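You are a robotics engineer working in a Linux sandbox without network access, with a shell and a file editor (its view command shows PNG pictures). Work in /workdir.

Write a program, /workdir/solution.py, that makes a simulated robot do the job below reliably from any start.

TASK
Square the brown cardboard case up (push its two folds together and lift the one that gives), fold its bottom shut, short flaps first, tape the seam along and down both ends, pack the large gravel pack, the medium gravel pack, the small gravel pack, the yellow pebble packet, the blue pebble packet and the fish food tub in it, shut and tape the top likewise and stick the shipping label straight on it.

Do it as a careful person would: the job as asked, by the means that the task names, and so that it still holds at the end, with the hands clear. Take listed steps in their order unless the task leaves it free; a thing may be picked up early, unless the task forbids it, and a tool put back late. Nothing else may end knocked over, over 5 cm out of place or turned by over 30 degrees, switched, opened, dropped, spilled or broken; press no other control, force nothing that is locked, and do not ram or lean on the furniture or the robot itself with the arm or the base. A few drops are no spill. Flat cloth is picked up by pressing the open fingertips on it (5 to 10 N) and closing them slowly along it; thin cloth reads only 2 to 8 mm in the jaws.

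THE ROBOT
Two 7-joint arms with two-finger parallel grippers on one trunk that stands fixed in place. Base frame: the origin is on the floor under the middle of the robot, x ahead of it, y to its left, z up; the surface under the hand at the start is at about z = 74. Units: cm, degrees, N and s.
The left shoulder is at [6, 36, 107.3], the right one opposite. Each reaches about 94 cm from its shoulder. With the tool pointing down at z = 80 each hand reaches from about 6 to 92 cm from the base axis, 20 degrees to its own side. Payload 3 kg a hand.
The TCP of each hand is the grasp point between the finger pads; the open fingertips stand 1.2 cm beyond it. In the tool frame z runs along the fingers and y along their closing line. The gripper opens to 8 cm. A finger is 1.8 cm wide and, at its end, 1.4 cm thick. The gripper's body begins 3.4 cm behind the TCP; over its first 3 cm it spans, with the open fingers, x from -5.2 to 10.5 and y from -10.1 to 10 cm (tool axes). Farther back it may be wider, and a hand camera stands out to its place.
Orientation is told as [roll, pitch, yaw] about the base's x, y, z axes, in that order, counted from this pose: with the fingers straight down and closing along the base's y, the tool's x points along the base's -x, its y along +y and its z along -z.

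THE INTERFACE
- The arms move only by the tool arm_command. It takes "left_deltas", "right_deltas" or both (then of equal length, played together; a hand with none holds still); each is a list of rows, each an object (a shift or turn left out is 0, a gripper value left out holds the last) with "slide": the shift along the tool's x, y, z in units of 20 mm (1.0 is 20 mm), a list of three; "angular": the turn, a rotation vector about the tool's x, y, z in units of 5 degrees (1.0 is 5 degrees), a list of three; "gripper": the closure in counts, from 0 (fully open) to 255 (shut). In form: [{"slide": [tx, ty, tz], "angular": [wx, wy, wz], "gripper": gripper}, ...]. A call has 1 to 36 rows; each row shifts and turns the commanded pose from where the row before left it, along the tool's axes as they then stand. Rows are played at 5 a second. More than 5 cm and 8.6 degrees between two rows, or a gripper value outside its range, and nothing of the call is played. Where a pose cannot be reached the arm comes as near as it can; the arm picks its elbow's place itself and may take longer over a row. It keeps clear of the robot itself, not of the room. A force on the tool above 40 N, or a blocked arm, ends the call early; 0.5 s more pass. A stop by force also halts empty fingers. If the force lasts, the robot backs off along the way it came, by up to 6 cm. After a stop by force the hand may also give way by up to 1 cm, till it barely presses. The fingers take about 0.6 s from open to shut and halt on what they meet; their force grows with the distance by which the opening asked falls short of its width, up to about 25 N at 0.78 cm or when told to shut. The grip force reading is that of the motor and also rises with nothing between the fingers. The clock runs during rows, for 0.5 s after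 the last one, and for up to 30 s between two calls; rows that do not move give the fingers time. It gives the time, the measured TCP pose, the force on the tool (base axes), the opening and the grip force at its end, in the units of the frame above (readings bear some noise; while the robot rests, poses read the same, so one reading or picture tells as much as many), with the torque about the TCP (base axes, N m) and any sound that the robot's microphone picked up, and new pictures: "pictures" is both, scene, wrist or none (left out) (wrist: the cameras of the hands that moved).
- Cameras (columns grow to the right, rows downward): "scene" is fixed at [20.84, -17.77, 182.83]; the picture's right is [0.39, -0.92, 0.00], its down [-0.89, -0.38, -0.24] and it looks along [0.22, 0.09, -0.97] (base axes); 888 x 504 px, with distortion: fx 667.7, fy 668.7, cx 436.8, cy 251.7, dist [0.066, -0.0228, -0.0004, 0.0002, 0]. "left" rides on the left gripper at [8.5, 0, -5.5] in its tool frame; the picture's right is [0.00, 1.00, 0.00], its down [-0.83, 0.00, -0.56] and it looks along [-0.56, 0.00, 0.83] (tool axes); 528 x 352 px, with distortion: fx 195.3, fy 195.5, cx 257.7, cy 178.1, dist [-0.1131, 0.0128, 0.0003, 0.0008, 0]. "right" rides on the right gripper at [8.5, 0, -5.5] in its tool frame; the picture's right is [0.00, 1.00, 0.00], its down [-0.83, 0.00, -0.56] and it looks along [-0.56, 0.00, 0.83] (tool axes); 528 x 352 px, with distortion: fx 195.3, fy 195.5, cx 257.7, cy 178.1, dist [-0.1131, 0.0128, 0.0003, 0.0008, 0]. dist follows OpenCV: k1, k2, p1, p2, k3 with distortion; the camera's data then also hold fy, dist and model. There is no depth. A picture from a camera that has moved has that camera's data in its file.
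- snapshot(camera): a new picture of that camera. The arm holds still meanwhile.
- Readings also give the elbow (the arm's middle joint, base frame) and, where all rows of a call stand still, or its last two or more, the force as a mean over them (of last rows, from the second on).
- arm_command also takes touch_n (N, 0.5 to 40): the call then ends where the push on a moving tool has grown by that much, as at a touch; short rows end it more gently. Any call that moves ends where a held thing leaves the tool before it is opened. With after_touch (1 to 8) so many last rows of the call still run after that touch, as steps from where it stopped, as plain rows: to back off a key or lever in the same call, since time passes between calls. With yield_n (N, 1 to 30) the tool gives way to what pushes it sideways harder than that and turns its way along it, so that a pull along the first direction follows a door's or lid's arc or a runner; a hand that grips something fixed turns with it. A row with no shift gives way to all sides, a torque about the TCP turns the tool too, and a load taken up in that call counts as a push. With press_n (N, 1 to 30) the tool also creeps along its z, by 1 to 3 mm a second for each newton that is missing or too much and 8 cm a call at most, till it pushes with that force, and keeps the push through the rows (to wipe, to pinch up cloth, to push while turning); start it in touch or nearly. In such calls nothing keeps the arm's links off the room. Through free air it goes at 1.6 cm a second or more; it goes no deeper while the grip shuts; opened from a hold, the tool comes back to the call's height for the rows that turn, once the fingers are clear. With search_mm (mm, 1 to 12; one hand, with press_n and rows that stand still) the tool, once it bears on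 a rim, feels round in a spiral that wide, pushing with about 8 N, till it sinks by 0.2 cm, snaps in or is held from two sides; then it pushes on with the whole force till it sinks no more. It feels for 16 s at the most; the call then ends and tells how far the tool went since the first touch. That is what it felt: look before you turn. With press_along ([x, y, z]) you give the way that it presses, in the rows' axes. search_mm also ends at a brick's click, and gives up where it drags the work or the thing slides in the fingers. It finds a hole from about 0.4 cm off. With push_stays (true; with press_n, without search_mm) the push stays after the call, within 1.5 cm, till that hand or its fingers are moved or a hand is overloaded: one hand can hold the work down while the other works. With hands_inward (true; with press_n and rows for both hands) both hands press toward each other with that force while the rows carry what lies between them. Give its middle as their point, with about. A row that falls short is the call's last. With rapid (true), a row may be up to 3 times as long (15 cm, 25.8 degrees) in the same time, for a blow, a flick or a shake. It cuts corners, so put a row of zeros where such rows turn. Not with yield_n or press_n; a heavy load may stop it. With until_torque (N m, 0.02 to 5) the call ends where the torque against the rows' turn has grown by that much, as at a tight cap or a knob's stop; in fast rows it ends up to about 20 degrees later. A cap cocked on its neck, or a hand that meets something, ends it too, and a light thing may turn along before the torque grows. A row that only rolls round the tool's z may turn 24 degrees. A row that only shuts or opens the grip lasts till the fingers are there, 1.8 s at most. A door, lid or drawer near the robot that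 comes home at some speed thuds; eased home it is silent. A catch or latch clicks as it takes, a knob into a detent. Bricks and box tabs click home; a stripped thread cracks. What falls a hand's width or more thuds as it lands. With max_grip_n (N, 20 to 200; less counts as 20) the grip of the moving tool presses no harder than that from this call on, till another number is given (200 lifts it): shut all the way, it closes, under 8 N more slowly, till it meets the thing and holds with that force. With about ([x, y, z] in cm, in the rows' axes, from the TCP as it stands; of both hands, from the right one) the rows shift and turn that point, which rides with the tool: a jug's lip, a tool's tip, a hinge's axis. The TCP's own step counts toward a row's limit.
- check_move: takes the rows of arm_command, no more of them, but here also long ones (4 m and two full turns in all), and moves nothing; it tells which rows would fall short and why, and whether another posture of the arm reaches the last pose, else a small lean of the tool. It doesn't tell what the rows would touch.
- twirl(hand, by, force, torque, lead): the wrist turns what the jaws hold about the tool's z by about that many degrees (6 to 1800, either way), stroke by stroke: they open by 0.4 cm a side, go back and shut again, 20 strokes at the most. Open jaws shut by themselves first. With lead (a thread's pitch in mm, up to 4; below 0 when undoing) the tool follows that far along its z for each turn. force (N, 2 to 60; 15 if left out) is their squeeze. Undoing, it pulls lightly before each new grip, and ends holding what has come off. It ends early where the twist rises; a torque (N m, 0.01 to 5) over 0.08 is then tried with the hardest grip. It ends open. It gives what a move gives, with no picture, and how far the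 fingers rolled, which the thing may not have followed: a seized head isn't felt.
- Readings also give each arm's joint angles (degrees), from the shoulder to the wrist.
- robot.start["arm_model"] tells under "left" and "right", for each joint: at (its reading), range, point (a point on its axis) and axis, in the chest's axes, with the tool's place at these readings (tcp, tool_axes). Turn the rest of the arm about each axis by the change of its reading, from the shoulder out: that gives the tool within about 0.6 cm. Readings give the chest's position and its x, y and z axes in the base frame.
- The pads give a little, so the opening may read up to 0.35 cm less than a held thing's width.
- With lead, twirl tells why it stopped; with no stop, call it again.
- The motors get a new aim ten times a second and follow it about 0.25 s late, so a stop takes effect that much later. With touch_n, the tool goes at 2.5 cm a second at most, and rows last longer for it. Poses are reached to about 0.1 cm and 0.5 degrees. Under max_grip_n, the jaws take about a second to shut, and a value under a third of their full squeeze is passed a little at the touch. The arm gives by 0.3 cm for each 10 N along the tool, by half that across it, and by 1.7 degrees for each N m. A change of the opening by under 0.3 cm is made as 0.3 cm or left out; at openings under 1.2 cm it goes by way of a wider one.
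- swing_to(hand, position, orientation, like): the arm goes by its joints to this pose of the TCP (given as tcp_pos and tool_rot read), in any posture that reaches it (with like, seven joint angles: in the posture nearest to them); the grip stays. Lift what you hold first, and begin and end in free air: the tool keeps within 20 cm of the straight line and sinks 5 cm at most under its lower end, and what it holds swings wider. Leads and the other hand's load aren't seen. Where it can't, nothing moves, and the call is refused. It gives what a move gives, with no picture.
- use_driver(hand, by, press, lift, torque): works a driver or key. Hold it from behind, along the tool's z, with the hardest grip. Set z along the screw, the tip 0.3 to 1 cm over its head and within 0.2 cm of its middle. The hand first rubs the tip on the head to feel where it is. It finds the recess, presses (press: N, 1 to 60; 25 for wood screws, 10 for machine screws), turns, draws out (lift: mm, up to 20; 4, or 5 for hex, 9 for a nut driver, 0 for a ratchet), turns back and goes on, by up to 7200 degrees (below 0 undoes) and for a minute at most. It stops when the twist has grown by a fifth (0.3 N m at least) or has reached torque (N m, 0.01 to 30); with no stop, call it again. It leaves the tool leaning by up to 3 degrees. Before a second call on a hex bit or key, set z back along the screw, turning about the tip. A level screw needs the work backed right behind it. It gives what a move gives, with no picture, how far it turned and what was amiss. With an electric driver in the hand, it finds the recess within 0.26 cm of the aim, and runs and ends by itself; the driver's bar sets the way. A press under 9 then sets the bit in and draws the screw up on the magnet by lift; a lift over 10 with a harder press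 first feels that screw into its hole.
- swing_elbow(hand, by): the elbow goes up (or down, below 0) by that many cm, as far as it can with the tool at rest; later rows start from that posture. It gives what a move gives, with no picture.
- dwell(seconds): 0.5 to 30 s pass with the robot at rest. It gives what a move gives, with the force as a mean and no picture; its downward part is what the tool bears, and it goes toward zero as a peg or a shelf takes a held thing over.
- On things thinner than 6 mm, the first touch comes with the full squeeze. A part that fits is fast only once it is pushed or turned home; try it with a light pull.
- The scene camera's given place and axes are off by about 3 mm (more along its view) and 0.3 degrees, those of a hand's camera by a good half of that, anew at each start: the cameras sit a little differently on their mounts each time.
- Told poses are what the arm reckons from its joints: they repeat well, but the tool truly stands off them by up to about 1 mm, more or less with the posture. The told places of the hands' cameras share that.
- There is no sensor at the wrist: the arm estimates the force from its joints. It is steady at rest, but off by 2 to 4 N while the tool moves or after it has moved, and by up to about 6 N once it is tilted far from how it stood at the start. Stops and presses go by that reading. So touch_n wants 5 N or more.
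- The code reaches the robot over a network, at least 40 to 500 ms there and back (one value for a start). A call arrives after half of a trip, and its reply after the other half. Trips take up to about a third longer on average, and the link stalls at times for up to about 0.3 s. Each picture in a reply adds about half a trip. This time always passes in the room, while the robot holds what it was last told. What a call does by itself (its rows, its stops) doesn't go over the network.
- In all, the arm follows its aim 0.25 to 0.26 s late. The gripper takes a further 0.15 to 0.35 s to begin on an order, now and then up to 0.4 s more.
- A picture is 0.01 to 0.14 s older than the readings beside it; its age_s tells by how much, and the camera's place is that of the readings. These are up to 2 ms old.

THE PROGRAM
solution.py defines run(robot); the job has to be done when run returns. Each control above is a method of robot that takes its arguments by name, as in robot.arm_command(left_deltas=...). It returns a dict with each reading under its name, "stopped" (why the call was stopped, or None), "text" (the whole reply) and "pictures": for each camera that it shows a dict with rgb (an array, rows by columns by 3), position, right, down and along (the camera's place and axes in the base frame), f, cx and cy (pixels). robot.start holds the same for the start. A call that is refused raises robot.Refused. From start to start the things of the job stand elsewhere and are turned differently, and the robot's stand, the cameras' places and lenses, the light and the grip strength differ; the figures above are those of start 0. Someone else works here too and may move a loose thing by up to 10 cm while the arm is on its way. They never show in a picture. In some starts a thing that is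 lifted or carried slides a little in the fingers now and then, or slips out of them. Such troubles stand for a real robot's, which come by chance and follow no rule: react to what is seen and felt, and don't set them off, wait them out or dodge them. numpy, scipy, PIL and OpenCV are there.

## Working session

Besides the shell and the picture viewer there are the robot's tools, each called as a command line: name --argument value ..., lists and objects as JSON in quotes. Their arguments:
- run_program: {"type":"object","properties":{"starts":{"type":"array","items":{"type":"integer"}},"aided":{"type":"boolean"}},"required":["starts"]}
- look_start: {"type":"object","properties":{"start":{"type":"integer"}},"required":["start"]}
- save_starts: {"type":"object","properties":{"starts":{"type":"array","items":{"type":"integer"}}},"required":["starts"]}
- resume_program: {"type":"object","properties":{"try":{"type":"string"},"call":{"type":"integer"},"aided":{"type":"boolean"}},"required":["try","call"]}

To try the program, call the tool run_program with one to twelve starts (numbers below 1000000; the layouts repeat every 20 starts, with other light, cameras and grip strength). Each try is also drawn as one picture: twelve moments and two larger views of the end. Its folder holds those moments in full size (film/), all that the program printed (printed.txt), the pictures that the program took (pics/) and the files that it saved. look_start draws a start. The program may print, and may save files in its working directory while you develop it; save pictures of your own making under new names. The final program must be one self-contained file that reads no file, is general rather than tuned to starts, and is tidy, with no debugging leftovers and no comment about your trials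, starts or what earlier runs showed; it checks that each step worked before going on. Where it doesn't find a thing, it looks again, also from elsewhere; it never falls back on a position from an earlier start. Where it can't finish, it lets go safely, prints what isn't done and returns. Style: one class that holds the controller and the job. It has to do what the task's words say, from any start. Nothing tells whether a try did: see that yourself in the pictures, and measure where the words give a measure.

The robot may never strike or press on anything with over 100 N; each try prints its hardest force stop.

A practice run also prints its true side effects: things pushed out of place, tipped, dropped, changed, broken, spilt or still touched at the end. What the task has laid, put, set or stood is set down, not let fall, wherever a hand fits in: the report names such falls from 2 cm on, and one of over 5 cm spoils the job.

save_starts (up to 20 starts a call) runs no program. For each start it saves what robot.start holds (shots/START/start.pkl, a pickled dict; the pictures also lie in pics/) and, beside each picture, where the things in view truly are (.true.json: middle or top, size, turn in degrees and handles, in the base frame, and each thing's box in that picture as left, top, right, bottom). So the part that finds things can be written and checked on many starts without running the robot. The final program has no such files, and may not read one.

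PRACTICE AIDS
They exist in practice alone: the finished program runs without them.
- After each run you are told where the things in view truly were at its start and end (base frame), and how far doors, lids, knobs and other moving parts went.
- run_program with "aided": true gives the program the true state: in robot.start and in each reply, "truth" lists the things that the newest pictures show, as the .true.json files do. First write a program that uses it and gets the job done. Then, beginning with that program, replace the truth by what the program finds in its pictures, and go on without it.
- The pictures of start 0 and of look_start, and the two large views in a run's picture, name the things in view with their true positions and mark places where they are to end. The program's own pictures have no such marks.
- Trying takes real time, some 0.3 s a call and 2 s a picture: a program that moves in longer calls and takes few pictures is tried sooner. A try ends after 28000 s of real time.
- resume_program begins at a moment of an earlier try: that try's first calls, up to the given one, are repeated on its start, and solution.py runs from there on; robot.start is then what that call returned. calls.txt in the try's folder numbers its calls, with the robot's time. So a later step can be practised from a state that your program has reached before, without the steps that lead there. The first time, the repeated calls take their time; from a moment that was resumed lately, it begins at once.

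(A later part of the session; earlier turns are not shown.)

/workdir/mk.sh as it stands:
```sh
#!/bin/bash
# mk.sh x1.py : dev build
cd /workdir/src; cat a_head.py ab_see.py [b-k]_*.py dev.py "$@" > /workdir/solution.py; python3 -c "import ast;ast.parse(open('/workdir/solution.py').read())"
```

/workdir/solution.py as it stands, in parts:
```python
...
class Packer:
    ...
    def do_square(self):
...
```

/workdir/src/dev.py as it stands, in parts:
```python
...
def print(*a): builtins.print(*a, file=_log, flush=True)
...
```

View /workdir/tmp/a1.png

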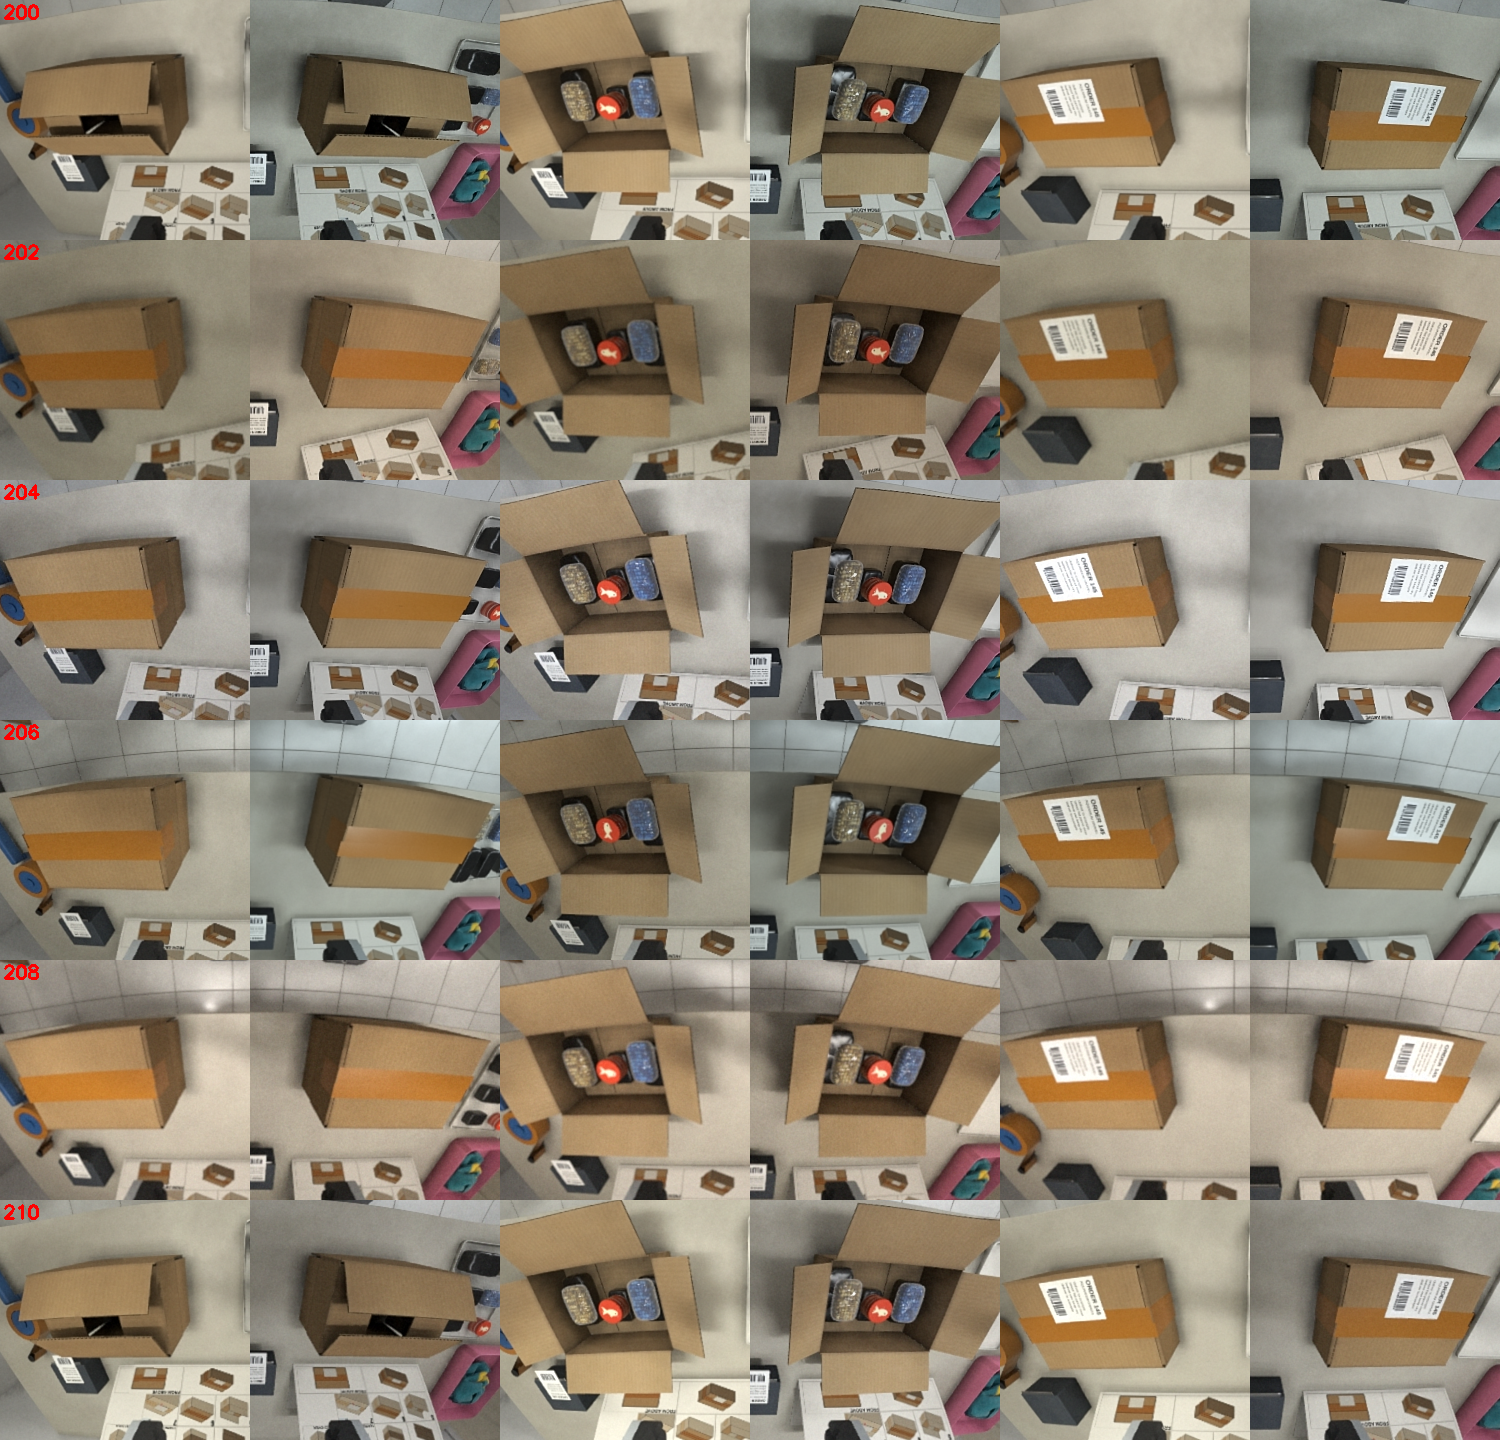

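View /workdir/tmp/a2.png

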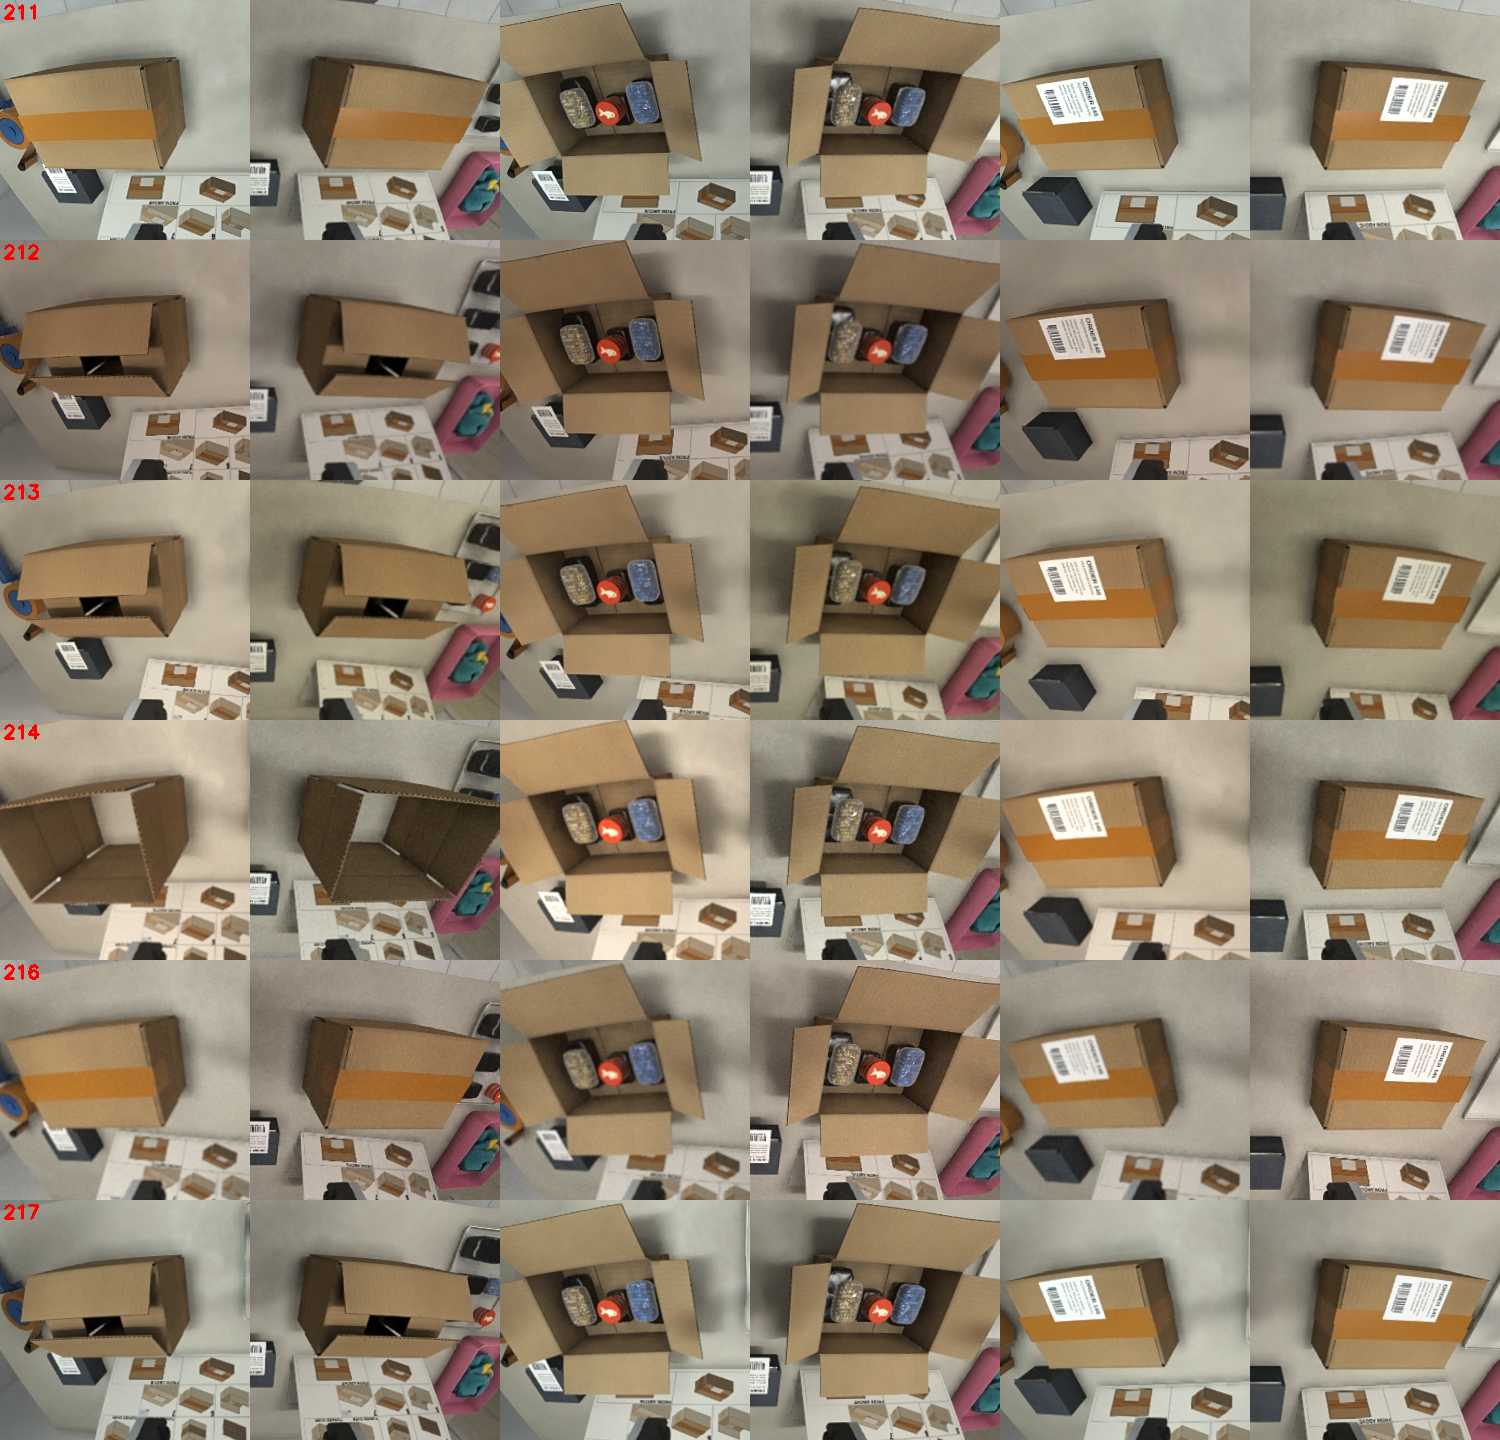

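```bash
cd /workdir; python3 - <<'EOF'
import glob,re,cv2,numpy as np
rows=[]
for s,k in ((200,7),(210,7),(212,7),(213,7),(214,9),(217,7)):
    r='runs/121_start%d'%s
    P=sorted(glob.glob(r+'/pics/*.png')); P=[p for p in P if not p.split('/')[-1].startswith('000')]
    pairs=[(a,b) for a,b in zip(P,P[1:]) if 'left' in a[-9:] and 'right' in b[-10:] and int(re.findall(r'(\d+)_right',b)[0])-int(re.findall(r'(\d+)_left',a)[0])==1]
    print(s,[p[0].split('/')[-1][:3] for p in pairs])
    k=len(pairs)-7
    t=np.hstack([cv2.imread(pairs[k][0])[10:250,20:270],cv2.imread(pairs[k][1])[10:250,258:508]])
    cv2.putText(t,str(s),(3,18),0,0.6,(0,0,255),2); rows.append(t)
cv2.imwrite('tmp/a.png',np.vstack([np.hstack(rows[:3]),np.hstack(rows[3:])]))
EOF
ls runs/121_start214; sed -n 20,130p runs/121_start214/calls.txt | cut -c1-100 | awk '{printf "%s | ", $0} END {print ""}'
```

```text
200 ['008', '015', '030', '034', '080', '103', '136', '223', '243', '264', '293', '411', '523', '584']
210 ['008', '015', '030', '034', '081', '104', '137', '221', '241', '262', '291', '408', '516', '572']
212 ['008', '015', '031', '035', '082', '105', '138', '270', '291', '311', '340', '457', '568', '625']
213 ['008', '015', '031', '035', '083', '106', '139', '230', '251', '271', '300', '418', '529', '586']
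214 ['008', '031', '035', '063', '067', '113', '135', '168', '256', '276', '297', '326', '443', '555', '612']
217 ['008', '015', '030', '034', '080', '103', '136', '230', '251', '271', '301', '418', '529', '586']
calls.txt
film
film.png
pics
printed.txt
solution.py
20 33.9 s swing_to | 21 35.6 s arm_command | 22 37.0 s arm_command | 23 38.1 s swing_to | 24 39.7 s arm_command | 25 40.0 s snapshot | 26 40.6 s snapshot | 27 44.3 s arm_command | 28 44.8 s snapshot | 29 45.3 s snapshot | 30 48.4 s arm_command | 31 51.2 s arm_command | 32 53.9 s arm_command | 33 55.2 s arm_command | 34 56.7 s arm_command | 35 58.2 s arm_command | 36 59.5 s arm_command | 37 61.0 s arm_command | 38 62.9 s arm_command | 39 64.9 s arm_command | 40 66.3 s arm_command | 41 68.6 s arm_command | 42 70.1 s arm_command | 43 72.3 s arm_command | 44 74.7 s arm_command | 45 77.5 s swing_to | 46 79.0 s arm_command | 47 81.1 s arm_command | 48 82.6 s swing_to | 49 84.3 s arm_command | 50 84.8 s snapshot | 51 85.3 s snapshot | 52 89.1 s arm_command | 53 89.5 s snapshot | 54 90.1 s snapshot | 55 93.2 s arm_command | 56 96.1 s arm_command | 57 98.9 s arm_command | 58 100.3 s arm_command | 59 101.6 s arm_command | 60 102.9 s arm_command | 61 104.3 s arm_command | 62 105.7 s arm_command | 63 107.8 s arm_command | 64 111.7 s arm_command | 65 115.4 s arm_command | 66 117.8 s arm_command | 67 120.8 s dwell | 68 124.0 s arm_command | 69 127.3 s arm_command | 70 130.7 s arm_command | 71 133.5 s arm_command | 72 136.0 s arm_command | 73 137.7 s arm_command | 74 139.4 s arm_command | 75 144.1 s arm_command | 76 145.7 s arm_command | 77 148.3 s arm_command | 78 150.4 s arm_command | 79 167.2 s dwell | 80 172.1 s arm_command | 81 174.4 s arm_command | 82 176.4 s arm_command | 83 181.2 s swing_to | 84 182.4 s arm_command |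 85 184.2 s arm_command | 86 185.8 s swing_to | 87 186.9 s arm_command | 88 187.2 s snapshot | 89 187.8 s snapshot | 90 191.7 s arm_command | 91 194.5 s arm_command | 92 196.2 s arm_command | 93 199.3 s arm_command | 94 203.2 s arm_command | 95 204.8 s arm_command | 96 206.5 s arm_command | 97 208.4 s arm_command | 98 210.6 s arm_command | 99 212.3 s arm_command | 100 214.8 s swing_to | 101 215.9 s arm_command | 102 218.0 s arm_command | 103 219.7 s arm_command | 104 222.3 s swing_to | 105 223.3 s arm_command | 106 225.4 s arm_command | 107 225.7 s snapshot | 108 226.3 s snapshot | 109 228.8 s arm_command | 110 233.0 s arm_command | 111 234.9 s arm_command | 112 236.8 s arm_command | 113 238.3 s arm_command | 114 259.2 s dwell | 115 261.9 s arm_command | 116 264.2 s arm_command | 117 266.1 s arm_command | 118 267.6 s arm_command | 119 272.2 s swing_to | 120 273.5 s arm_command | 121 276.3 s arm_command | 122 278.7 s arm_command | 123 281.4 s arm_command | 124 283.6 s arm_command | 125 292.6 s dwell | 126 295.6 s arm_command | 127 297.5 s arm_command | 128 299.7 s arm_command | 129 301.0 s arm_command | 130 303.1 s swing_to | 
```

View /workdir/tmp/a.png

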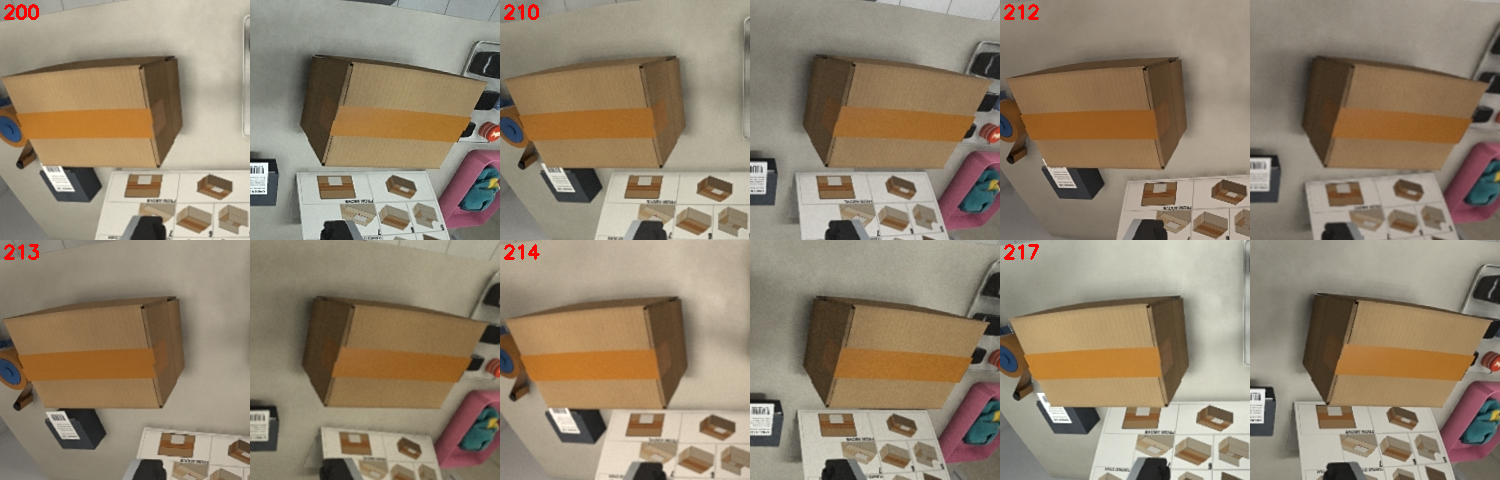

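```bash
cd /workdir && sed -n 1,75p src/dev.py | cut -c1-200; grep -l "square_up" runs/*/log.txt | tail -5
```

```text
import sys, pickle, os, builtins
_log = open('log.txt', 'w')
def print(*a): builtins.print(*a, file=_log, flush=True)
np.set_printoptions(precision=2, suppress=True, linewidth=200)
def short(n):
    for a, b in (('brown cardboard case ', ''), ('brown cardboard ', ''), (' flap', ''), ('bottom', 'B'), ('top', 'T'), (' wall', 'W'), ('front', 'f'), ('back', 'b'), ('left', 'l'), ('right', 'r'), ('
    return n
def f1(v): return '(' + ' '.join('%.1f' % x for x in v) + ')'
def f0(v): return '(' + ' '.join('%.0f' % (x + 0.0) for x in v).replace('-0', '0') + ')'
class Dev(Packer):
    verbose = False
    fmt = '%s=%.0f'
    show = ()
    def T(self, o=None): return {short(t['name']): t for t in (o or self.reply).get('truth') or []}
    def state(self, T):
        s = ' '.join(self.fmt % (k, t['now']) for k, t in sorted(T.items()) if 'now' in t and abs(t['now']) > 0.6 and not (k == 'bW' and ('lW' in T or 'rW' in T)) and not (k == 'rW' and 'lW' in T))
        if 'gun' in T and 1.5 < self.width('right') < 3:
            p, R = self.pose('right'); s += ' gun' + f1(ry(-21) @ DOWN @ R.T @ (vec(*T['gun']['centre']) - p)) + 't%s' % T['gun'].get('tilt')
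        for k in self.show:
            if k in T: s += ' %s%s y%.0f t%s' % (k, f1(T[k].get('centre') or T[k]['top']), T[k].get('yaw', 0), T[k].get('tilt'))
        return s
    def where(self):
        f = sys._getframe(2)
        while f.f_code.co_name in ('go', 'both', 'shift', 'move', 'grip', 'swing', 'wait'): f = f.f_back
        return '%s:%d' % (f.f_code.co_name[:9], f.f_lineno)
    def note(self, hands, extra=''):
        if not self.verbose or self.where() == getattr(self, 'quiet', None): return
        o = self.reply
        heard = [l for l in o['text'].split('\n') if l.startswith('heard')]
        print(self.where(), *['%s%s F%s' % (h[0].upper(), f1(o[h + '_tcp_pos']), f0(o[h + '_contact_force'])) + (' w%.2f' % o[h + '_width'] if 0.05 < o[h + '_width'] < 7.9 else '') for h in hands], se
    def move(self, ways, *a, **k):
        if sys._getframe(1).f_code.co_name == 'move': print('c%d PERSIST' % self.robot.n, self.where(), self.reply['stopped'][:90], f1(self.reply['left_tcp_pos']), f1(self.reply['right_tcp_pos']))
        try: r = super().move(ways, *a, **k)
        except Trouble as e:
            v, self.verbose = self.verbose, True
            self.note(('left', 'right'), 'c%d TROUBLE ' % self.robot.n + str(e)[:150]); self.verbose = v
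            print('    q', f0(self.reply['left_joint angles']), f0(self.reply['right_joint angles']), [l[:200] for l in self.reply['text'].split('\n') if l.startswith(('note', 'short', 'the'))])
            raise
        self.note(ways, 'touch' if r else ''); return r
    def grip(self, hand, *a, **k):
        r = super().grip(hand, *a, **k); self.note((hand,)); return r
    nlook = 0
    KEEP = ('table', 'edge', 'site', 'gun', 'label', 'bench', 'gun_place', 'case', 'goods', 'sag', 'shear', 'contents')
    def save(self): pickle.dump({k: getattr(self, k) for k in self.KEEP}, open('s%04d.pkl' % self.robot.n, 'wb'))
    def restore(self, run, call):
        import glob
        f = max(f for f in glob.glob('/workdir/runs/%s/s[0-9]*.pkl' % run) if int(f[-8:-4]) <= call)
        self.__dict__.update(pickle.load(open(f, 'rb'))); self.robot.n = call
        for h in ('left', 'right'): self.adopt(h)
    def find_case(self, **k):
        r = super().find_case(**k); self.save(); return r
    def find_gun(self):
        r = super().find_gun(); self.save(); return r
    def pack(self, name):
        self.save(); super().pack(name); self.save()
    def picture(self, hand):
        self.shot = self.robot.snapshot(camera=hand); return self.shot['pictures'][hand]
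    def look(self, *hands):
        views = []; self.seenT = {}
        for hand in hands:
            v = super().look(hand)[0]; views.append(v); self.seenT.update(self.T(self.shot)); self.nlook += 1
            f = sys._getframe(1); f = f.f_back.f_back if f.f_code.co_name == 'find' else f.f_back if f.f_code.co_name == 'confirm' else f
            pickle.dump(dict(pic=self.shot['pictures'][hand], pose=self.pose(hand), width=self.width(hand), table=self.table[hand], truth=self.T(self.shot), hand=hand, site=self.site, case=dict(self.c
        return views
    def true_site(self, what):
        T = self.seenT
        try:
            if what == 'flat case': return self.true_flat(T)
            if what == 'tape gun': return (*T['gun']['centre'][:2], T['gun']['yaw'])
            if what == 'label': return (*T['label']['centre'][:2], T['label']['yaw'] + 90)
            if what == 'case':
                l, r = vec(*T['lW']['centre']), vec(*T['rW']['centre']); d = l - r
                return (*((l + r) / 2)[:2], math.degrees(math.atan2(-d[0], d[1])))
            t = T[short(what)]; return (*t['centre'][:2], t['yaw'])
runs/050_start6/log.txt
runs/101_start1/log.txt
runs/102_start1/log.txt
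runs/111_start18/log.txt
runs/111_start19/log.txt
```

```bash
cd /workdir && cat > src/x19.py <<'EOF'
def main(b):
    up = b.square_up
    def loud(*a, **k):
        b.verbose = True
        try: up(*a, **k)
        finally: b.verbose = False
    b.square_up = loud
    b.do_square()
    print('shear', b.shear)
EOF
./mk.sh x19.py; grep -n "for _ in range(12)" -B3 -A6 solution.py
```

```text
728-        left = 0.1
729-        right = local(fold, self.aim['right'][0] + self.aim['right'][1] @ vec(0, -4, TIP))[1] + 0.4
730-        self.both(pinch(left, right, 0.32), pinch(left, right, 3), step=0.4)
731:        for _ in range(12):
732-            if self.squeeze() > 25:
733-                break
734-            left, right = left - 0.2, right + 0.1
735-            self.both(pinch(left, right, 3), step=0.1)
736-        preload = right - (left - 24 - 16 * cos(11))
737-
```

run_program --starts '[214,10,14]'

```text
start 214: the program ran to its end; ended at 141 s after 63 calls; force stops 0; side effects: none; picture: runs/122_start214/film.png
truly, at the start (base frame, cm): brown cardboard case middle [42.0, -8.1, 74.1], turned -83.0 degrees; large gravel pack middle [31.4, 13.4, 76.3], turned -93.0 degrees; brown cardboard case inside top [37.6, -8.6, 82.3], turned -83.0 degrees; medium gravel pack middle [39.7, 13.2, 76.0], turned -90.0 degrees; small gravel pack middle [48.0, 13.1, 75.8], turned -87.0 degrees; yellow pebble packet middle [31.6, 24.1, 75.7], turned -89.0 degrees; blue pebble packet middle [39.9, 23.9, 75.7], turned -94.0 degrees; fish food tub middle [48.2, 23.8, 76.3], turned -91.0 degrees; shipping label middle [64.8, -44.0, 81.5], turned -91.0 degrees; order tray middle [39.8, 17.7, 74.6], turned -91.0 degrees; brown cardboard case back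 top flap middle [52.9, -22.9, 75.0], turned to 0.0 degrees (shut 90.0, open 0.0); brown cardboard case back wall middle [43.9, -24.0, 75.0], turned to 178.0 degrees (shut 90.0, open 0.0); teal t-shirt middle [71.1, 32.9, 77.4], its own corners (two of the hem, then the upper outer ends) [[72.3, 29.7, 75.2], [72.9, 32.3, 74.5], [79.7, 38.8, 74.5], [61.2, 30.2, 74.6]], the middle of its top edge [69.4, 37.3, 74.6], 21% lying open; pink washing tub middle [71.0, 32.8, 77.5], turned 0.0 degrees; brown cardboard case back bottom flap middle [34.9, -25.0, 75.0], turned to 0.0 degrees (shut 90.0, open 0.0); cardboard case leaflet middle [76.3, -12.1, 87.3], turned -91.0 degrees
truly, at the end (base frame, cm): brown cardboard case middle [43.5, -25.7, 74.1], turned -90.0 degrees; large gravel pack middle [31.4, 13.4, 76.3], turned -93.0 degrees; medium gravel pack middle [39.7, 13.2, 76.0], turned -90.0 degrees; small gravel pack middle [48.0, 13.1, 75.8], turned -87.0 degrees; yellow pebble packet middle [31.6, 24.1, 75.7], turned -89.0 degrees; blue pebble packet middle [39.9, 23.9, 75.7], turned -94.0 degrees; fish food tub middle [48.2, 23.8, 76.3], turned -91.0 degrees; shipping label middle [64.8, -44.0, 81.5], turned -91.0 degrees; brown cardboard case left wall middle [43.4, -13.5, 82.3], turned to 90.2 degrees (shut 90.0, open 0.0); brown cardboard case right wall middle [43.5, -37.8, 82.3], turned to 90.2 degrees (shut 90.0, open 0.0); brown cardboard case back wall middle [43.5, -25.6, 90.5], turned to 89.8 degrees (shut 90.0, open 0.0); brown cardboard case left bottom flap middle [34.7, -13.5, 82.3], turned to 0.1 degrees (shut 90.0, open 0.0); brown cardboard case right bottom flap middle [34.8, -37.9, 82.3], turned to -0.0 degrees (shut 90.0, open 0.0); brown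 cardboard case back bottom flap middle [34.5, -25.7, 90.5], turned to -0.0 degrees (shut 90.0, open 0.0); brown cardboard case left top flap middle [52.2, -13.5, 82.3], turned to 0.1 degrees (shut 90.0, open 0.0); brown cardboard case right top flap middle [52.2, -37.8, 82.3], turned to -0.0 degrees (shut 90.0, open 0.0)
truly, parts that move: brown cardboard case back top flap turns from 90 (shut) to 0 (open) degrees: 0 at the start, 0 to 0 on the way, -0 at the end; brown cardboard case back wall turns from 90 (shut) to 0 (open) degrees: 178 at the start, 46.7 to 178 on the way, 89.8 at the end; brown cardboard case back bottom flap turns from 90 (shut) to 0 (open) degrees: 0 at the start, 0 to 0 on the way, -0 at the end; brown cardboard case front top flap turns from 90 (shut) to 0 (open) degrees: 0 at the start, 0 to 0.2 on the way, 0.2 at the end; brown cardboard case left top flap turns from 90 (shut) to 0 (open) degrees: 0 at the start, 0 to 0.1 on the way, 0.1 at the end; brown cardboard case left wall turns from 90 (shut) to 0 (open) degrees: 2 at the start, 2 to 133.3 on the way, 90.2 at the end; brown cardboard case left bottom flap turns from 90 (shut) to 0 (open) degrees: 0 at the start, 0 to 0.2 on the way, 0.1 at the end; brown cardboard case front bottom flap turns from 90 (shut) to 0 (open) degrees: 0 at the start, 0 to 0.1 on the way, 0.1 at the end

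start 10: the program ran to its end; ended at 145 s after 64 calls; force stops 0; side effects: none; picture: runs/122_start10/film.png
truly, at the start (base frame, cm): brown cardboard case middle [49.0, -10.0, 74.1], turned -90.0 degrees; large gravel pack middle [37.7, 12.0, 76.3], turned -92.0 degrees; brown cardboard case inside top [44.5, -10.0, 82.3], turned -90.0 degrees; medium gravel pack middle [46.0, 12.0, 76.0], turned -89.0 degrees; small gravel pack middle [54.3, 12.0, 75.8], turned -86.0 degrees; yellow pebble packet middle [37.7, 22.7, 75.7], turned -88.0 degrees; blue pebble packet middle [46.0, 22.7, 75.7], turned -93.0 degrees; fish food tub middle [54.3, 22.7, 76.3], turned -90.0 degrees; shipping label middle [66.5, -45.0, 81.5], turned -90.0 degrees; brown cardboard case back wall middle [49.0, -26.0, 75.0], turned to 178.0 degrees (shut 90.0, open 0.0); brown cardboard case back bottom flap middle [40.0, -26.0, 75.0], turned to 0.0 degrees (shut 90.0, open 0.0); teal t-shirt middle [76.2, 32.9, 77.4], its own corners (two of the hem, then the upper outer ends) [[77.3, 29.7, 75.2], [78.0, 32.3, 74.5], [84.8, 38.7, 74.5], [66.2, 30.2, 74.6]], the middle of its top edge [74.5, 37.3, 74.6], 21% lying open; brown cardboard case back top flap middle [58.0, -26.0, 75.0], turned to 0.0 degrees (shut 90.0, open 0.0); pink washing tub middle [76.0, 32.8, 77.5], turned 0.0 degrees; brown cardboard case front bottom flap middle [40.0, -10.0, 74.1], turned to 0.0 degrees (shut 90.0, open 0.0); order tray middle [46.0, 16.5, 74.6], turned -90.0 degrees
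truly, at the end (base frame, cm): brown cardboard case middle [48.6, -25.9, 74.1], turned -90.0 degrees; large gravel pack middle [37.7, 12.0, 76.3], turned -92.0 degrees; medium gravel pack middle [46.0, 12.0, 76.0], turned -89.0 degrees; small gravel pack middle [54.3, 12.0, 75.8], turned -86.0 degrees; yellow pebble packet middle [37.7, 22.7, 75.7], turned -88.0 degrees; blue pebble packet middle [46.0, 22.7, 75.7], turned -93.0 degrees; fish food tub middle [54.3, 22.7, 76.3], turned -90.0 degrees; shipping label middle [66.5, -45.0, 81.5], turned -90.0 degrees; brown cardboard case left wall middle [48.6, -13.5, 82.3], turned to 91.1 degrees (shut 90.0, open 0.0); brown cardboard case right wall middle [48.7, -37.9, 82.3], turned to 91.1 degrees (shut 90.0, open 0.0); brown cardboard case back wall middle [48.6, -25.5, 90.5], turned to 88.9 degrees (shut 90.0, open 0.0); brown cardboard case left bottom flap middle [39.9, -13.6, 82.3], turned to 0.1 degrees (shut 90.0, open 0.0); brown cardboard case right bottom flap middle [40.0, -37.9, 82.3], turned to -0.0 degrees (shut 90.0, open 0.0); brown cardboard case back bottom flap middle [39.6, -25.6, 90.5], turned to -0.0 degrees (shut 90.0, open 0.0); brown cardboard case left top flap middle [57.3, -13.5, 82.3], turned to 0.0 degrees (shut 90.0, open 0.0); brown cardboard case right top flap middle [57.4, -37.8, 82.3], turned to -0.0 degrees (shut 90.0, open 0.0)
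truly, parts that move: brown cardboard case back wall turns from 90 (shut) to 0 (open) degrees: 178 at the start, 46.1 to 178 on the way, 88.9 at the end; brown cardboard case back bottom flap turns from 90 (shut) to 0 (open) degrees: 0 at the start, 0 to 0 on the way, -0 at the end; brown cardboard case back top flap turns from 90 (shut) to 0 (open) degrees: 0 at the start, 0 to 0 on the way, -0 at the end; brown cardboard case front bottom flap turns from 90 (shut) to 0 (open) degrees: 0 at the start, 0 to 0.2 on the way, 0.2 at the end; brown cardboard case left wall turns from 90 (shut) to 0 (open) degrees: 2 at the start, 2 to 133.9 on the way, 91.1 at the end; brown cardboard case left bottom flap turns from 90 (shut) to 0 (open) degrees: 0 at the start, 0 to 0.1 on the way, 0.1 at the end; brown cardboard case front top flap turns from 90 (shut) to 0 (open) degrees: 0 at the start, 0 to 0.1 on the way, 0.1 at the end; brown cardboard case left top flap turns from 90 (shut) to 0 (open) degrees: 0 at the start, 0 to 0 on the way, 0 at the end

start 14: the program ran to its end; ended at 122 s after 63 calls; force stops 0; side effects: none; picture: runs/122_start14/film.png
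truly, at the start (base frame, cm): brown cardboard case middle [42.0, -8.1, 74.1], turned -83.0 degrees; large gravel pack middle [31.4, 13.4, 76.3], turned -93.0 degrees; brown cardboard case inside top [37.6, -8.6, 82.3], turned -83.0 degrees; medium gravel pack middle [39.7, 13.2, 76.0], turned -90.0 degrees; small gravel pack middle [48.0, 13.1, 75.8], turned -87.0 degrees; yellow pebble packet middle [31.6, 24.1, 75.7], turned -89.0 degrees; blue pebble packet middle [39.9, 23.9, 75.7], turned -94.0 degrees; fish food tub middle [48.2, 23.8, 76.3], turned -91.0 degrees; shipping label middle [64.8, -44.0, 81.5], turned -91.0 degrees; cardboard case leaflet middle [76.3, -12.1, 87.3], turned -91.0 degrees; brown cardboard case back top flap middle [52.9, -22.9, 75.0], turned to 0.0 degrees (shut 90.0, open 0.0); brown cardboard case right top flap middle [53.0, -26.9, 74.4], turned to -0.0 degrees (shut 90.0, open 0.0); brown cardboard case front top flap middle [51.0, -7.0, 74.1], turned to 0.0 degrees (shut 90.0, open 0.0); brown cardboard case back wall middle [43.9, -24.0, 75.0], turned to 178.0 degrees (shut 90.0, open 0.0); brown cardboard case left top flap middle [50.2, -3.1, 74.8], turned to 0.0 degrees (shut 90.0, open 0.0); brown cardboard case right wall middle [44.3, -28.0, 74.4], turned to 2.0 degrees (shut 90.0, open 0.0)
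truly, at the end (base frame, cm): brown cardboard case middle [43.5, -25.7, 74.1], turned -90.0 degrees; large gravel pack middle [31.4, 13.4, 76.3], turned -93.0 degrees; medium gravel pack middle [39.7, 13.2, 76.0], turned -90.0 degrees; small gravel pack middle [48.0, 13.1, 75.8], turned -87.0 degrees; yellow pebble packet middle [31.6, 24.1, 75.7], turned -89.0 degrees; blue pebble packet middle [39.9, 23.9, 75.7], turned -94.0 degrees; fish food tub middle [48.2, 23.8, 76.3], turned -91.0 degrees; shipping label middle [64.8, -44.0, 81.5], turned -91.0 degrees; brown cardboard case left wall middle [43.6, -13.4, 82.3], turned to 91.1 degrees (shut 90.0, open 0.0); brown cardboard case back wall middle [43.5, -25.4, 90.5], turned to 88.9 degrees (shut 90.0, open 0.0); brown cardboard case right wall middle [43.5, -37.7, 82.3], turned to 91.1 degrees (shut 90.0, open 0.0); brown cardboard case left bottom flap middle [34.9, -13.4, 82.3], turned to 0.1 degrees (shut 90.0, open 0.0); brown cardboard case right bottom flap middle [34.8, -37.7, 82.3], turned to -0.0 degrees (shut 90.0, open 0.0); brown cardboard case back bottom flap middle [34.5, -25.4, 90.5], turned to 0.0 degrees (shut 90.0, open 0.0); brown cardboard case left top flap middle [52.3, -13.5, 82.3], turned to 0.1 degrees (shut 90.0, open 0.0); brown cardboard case right top flap middle [52.2, -37.8, 82.3], turned to -0.0 degrees (shut 90.0, open 0.0)
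truly, parts that move: brown cardboard case back top flap turns from 90 (shut) to 0 (open) degrees: 0 at the start, 0 to 0 on the way, 0 at the end; brown cardboard case right top flap turns from 90 (shut) to 0 (open) degrees: -0 at the start, -0 to -0 on the way, -0 at the end; brown cardboard case front top flap turns from 90 (shut) to 0 (open) degrees: 0 at the start, 0 to 0.1 on the way, 0.1 at the end; brown cardboard case back wall turns from 90 (shut) to 0 (open) degrees: 178 at the start, 46.1 to 178 on the way, 88.9 at the end; brown cardboard case left top flap turns from 90 (shut) to 0 (open) degrees: 0 at the start, 0 to 0.1 on the way, 0.1 at the end; brown cardboard case right wall turns from 90 (shut) to 0 (open) degrees: 2 at the start, 2 to 133.9 on the way, 91.1 at the end; brown cardboard case left wall turns from 90 (shut) to 0 (open) degrees: 2 at the start, 2 to 133.9 on the way, 91.1 at the end; brown cardboard case left bottom flap turns from 90 (shut) to 0 (open) degrees: 0 at the start, 0 to 0.1 on the way, 0.1 at the end
```

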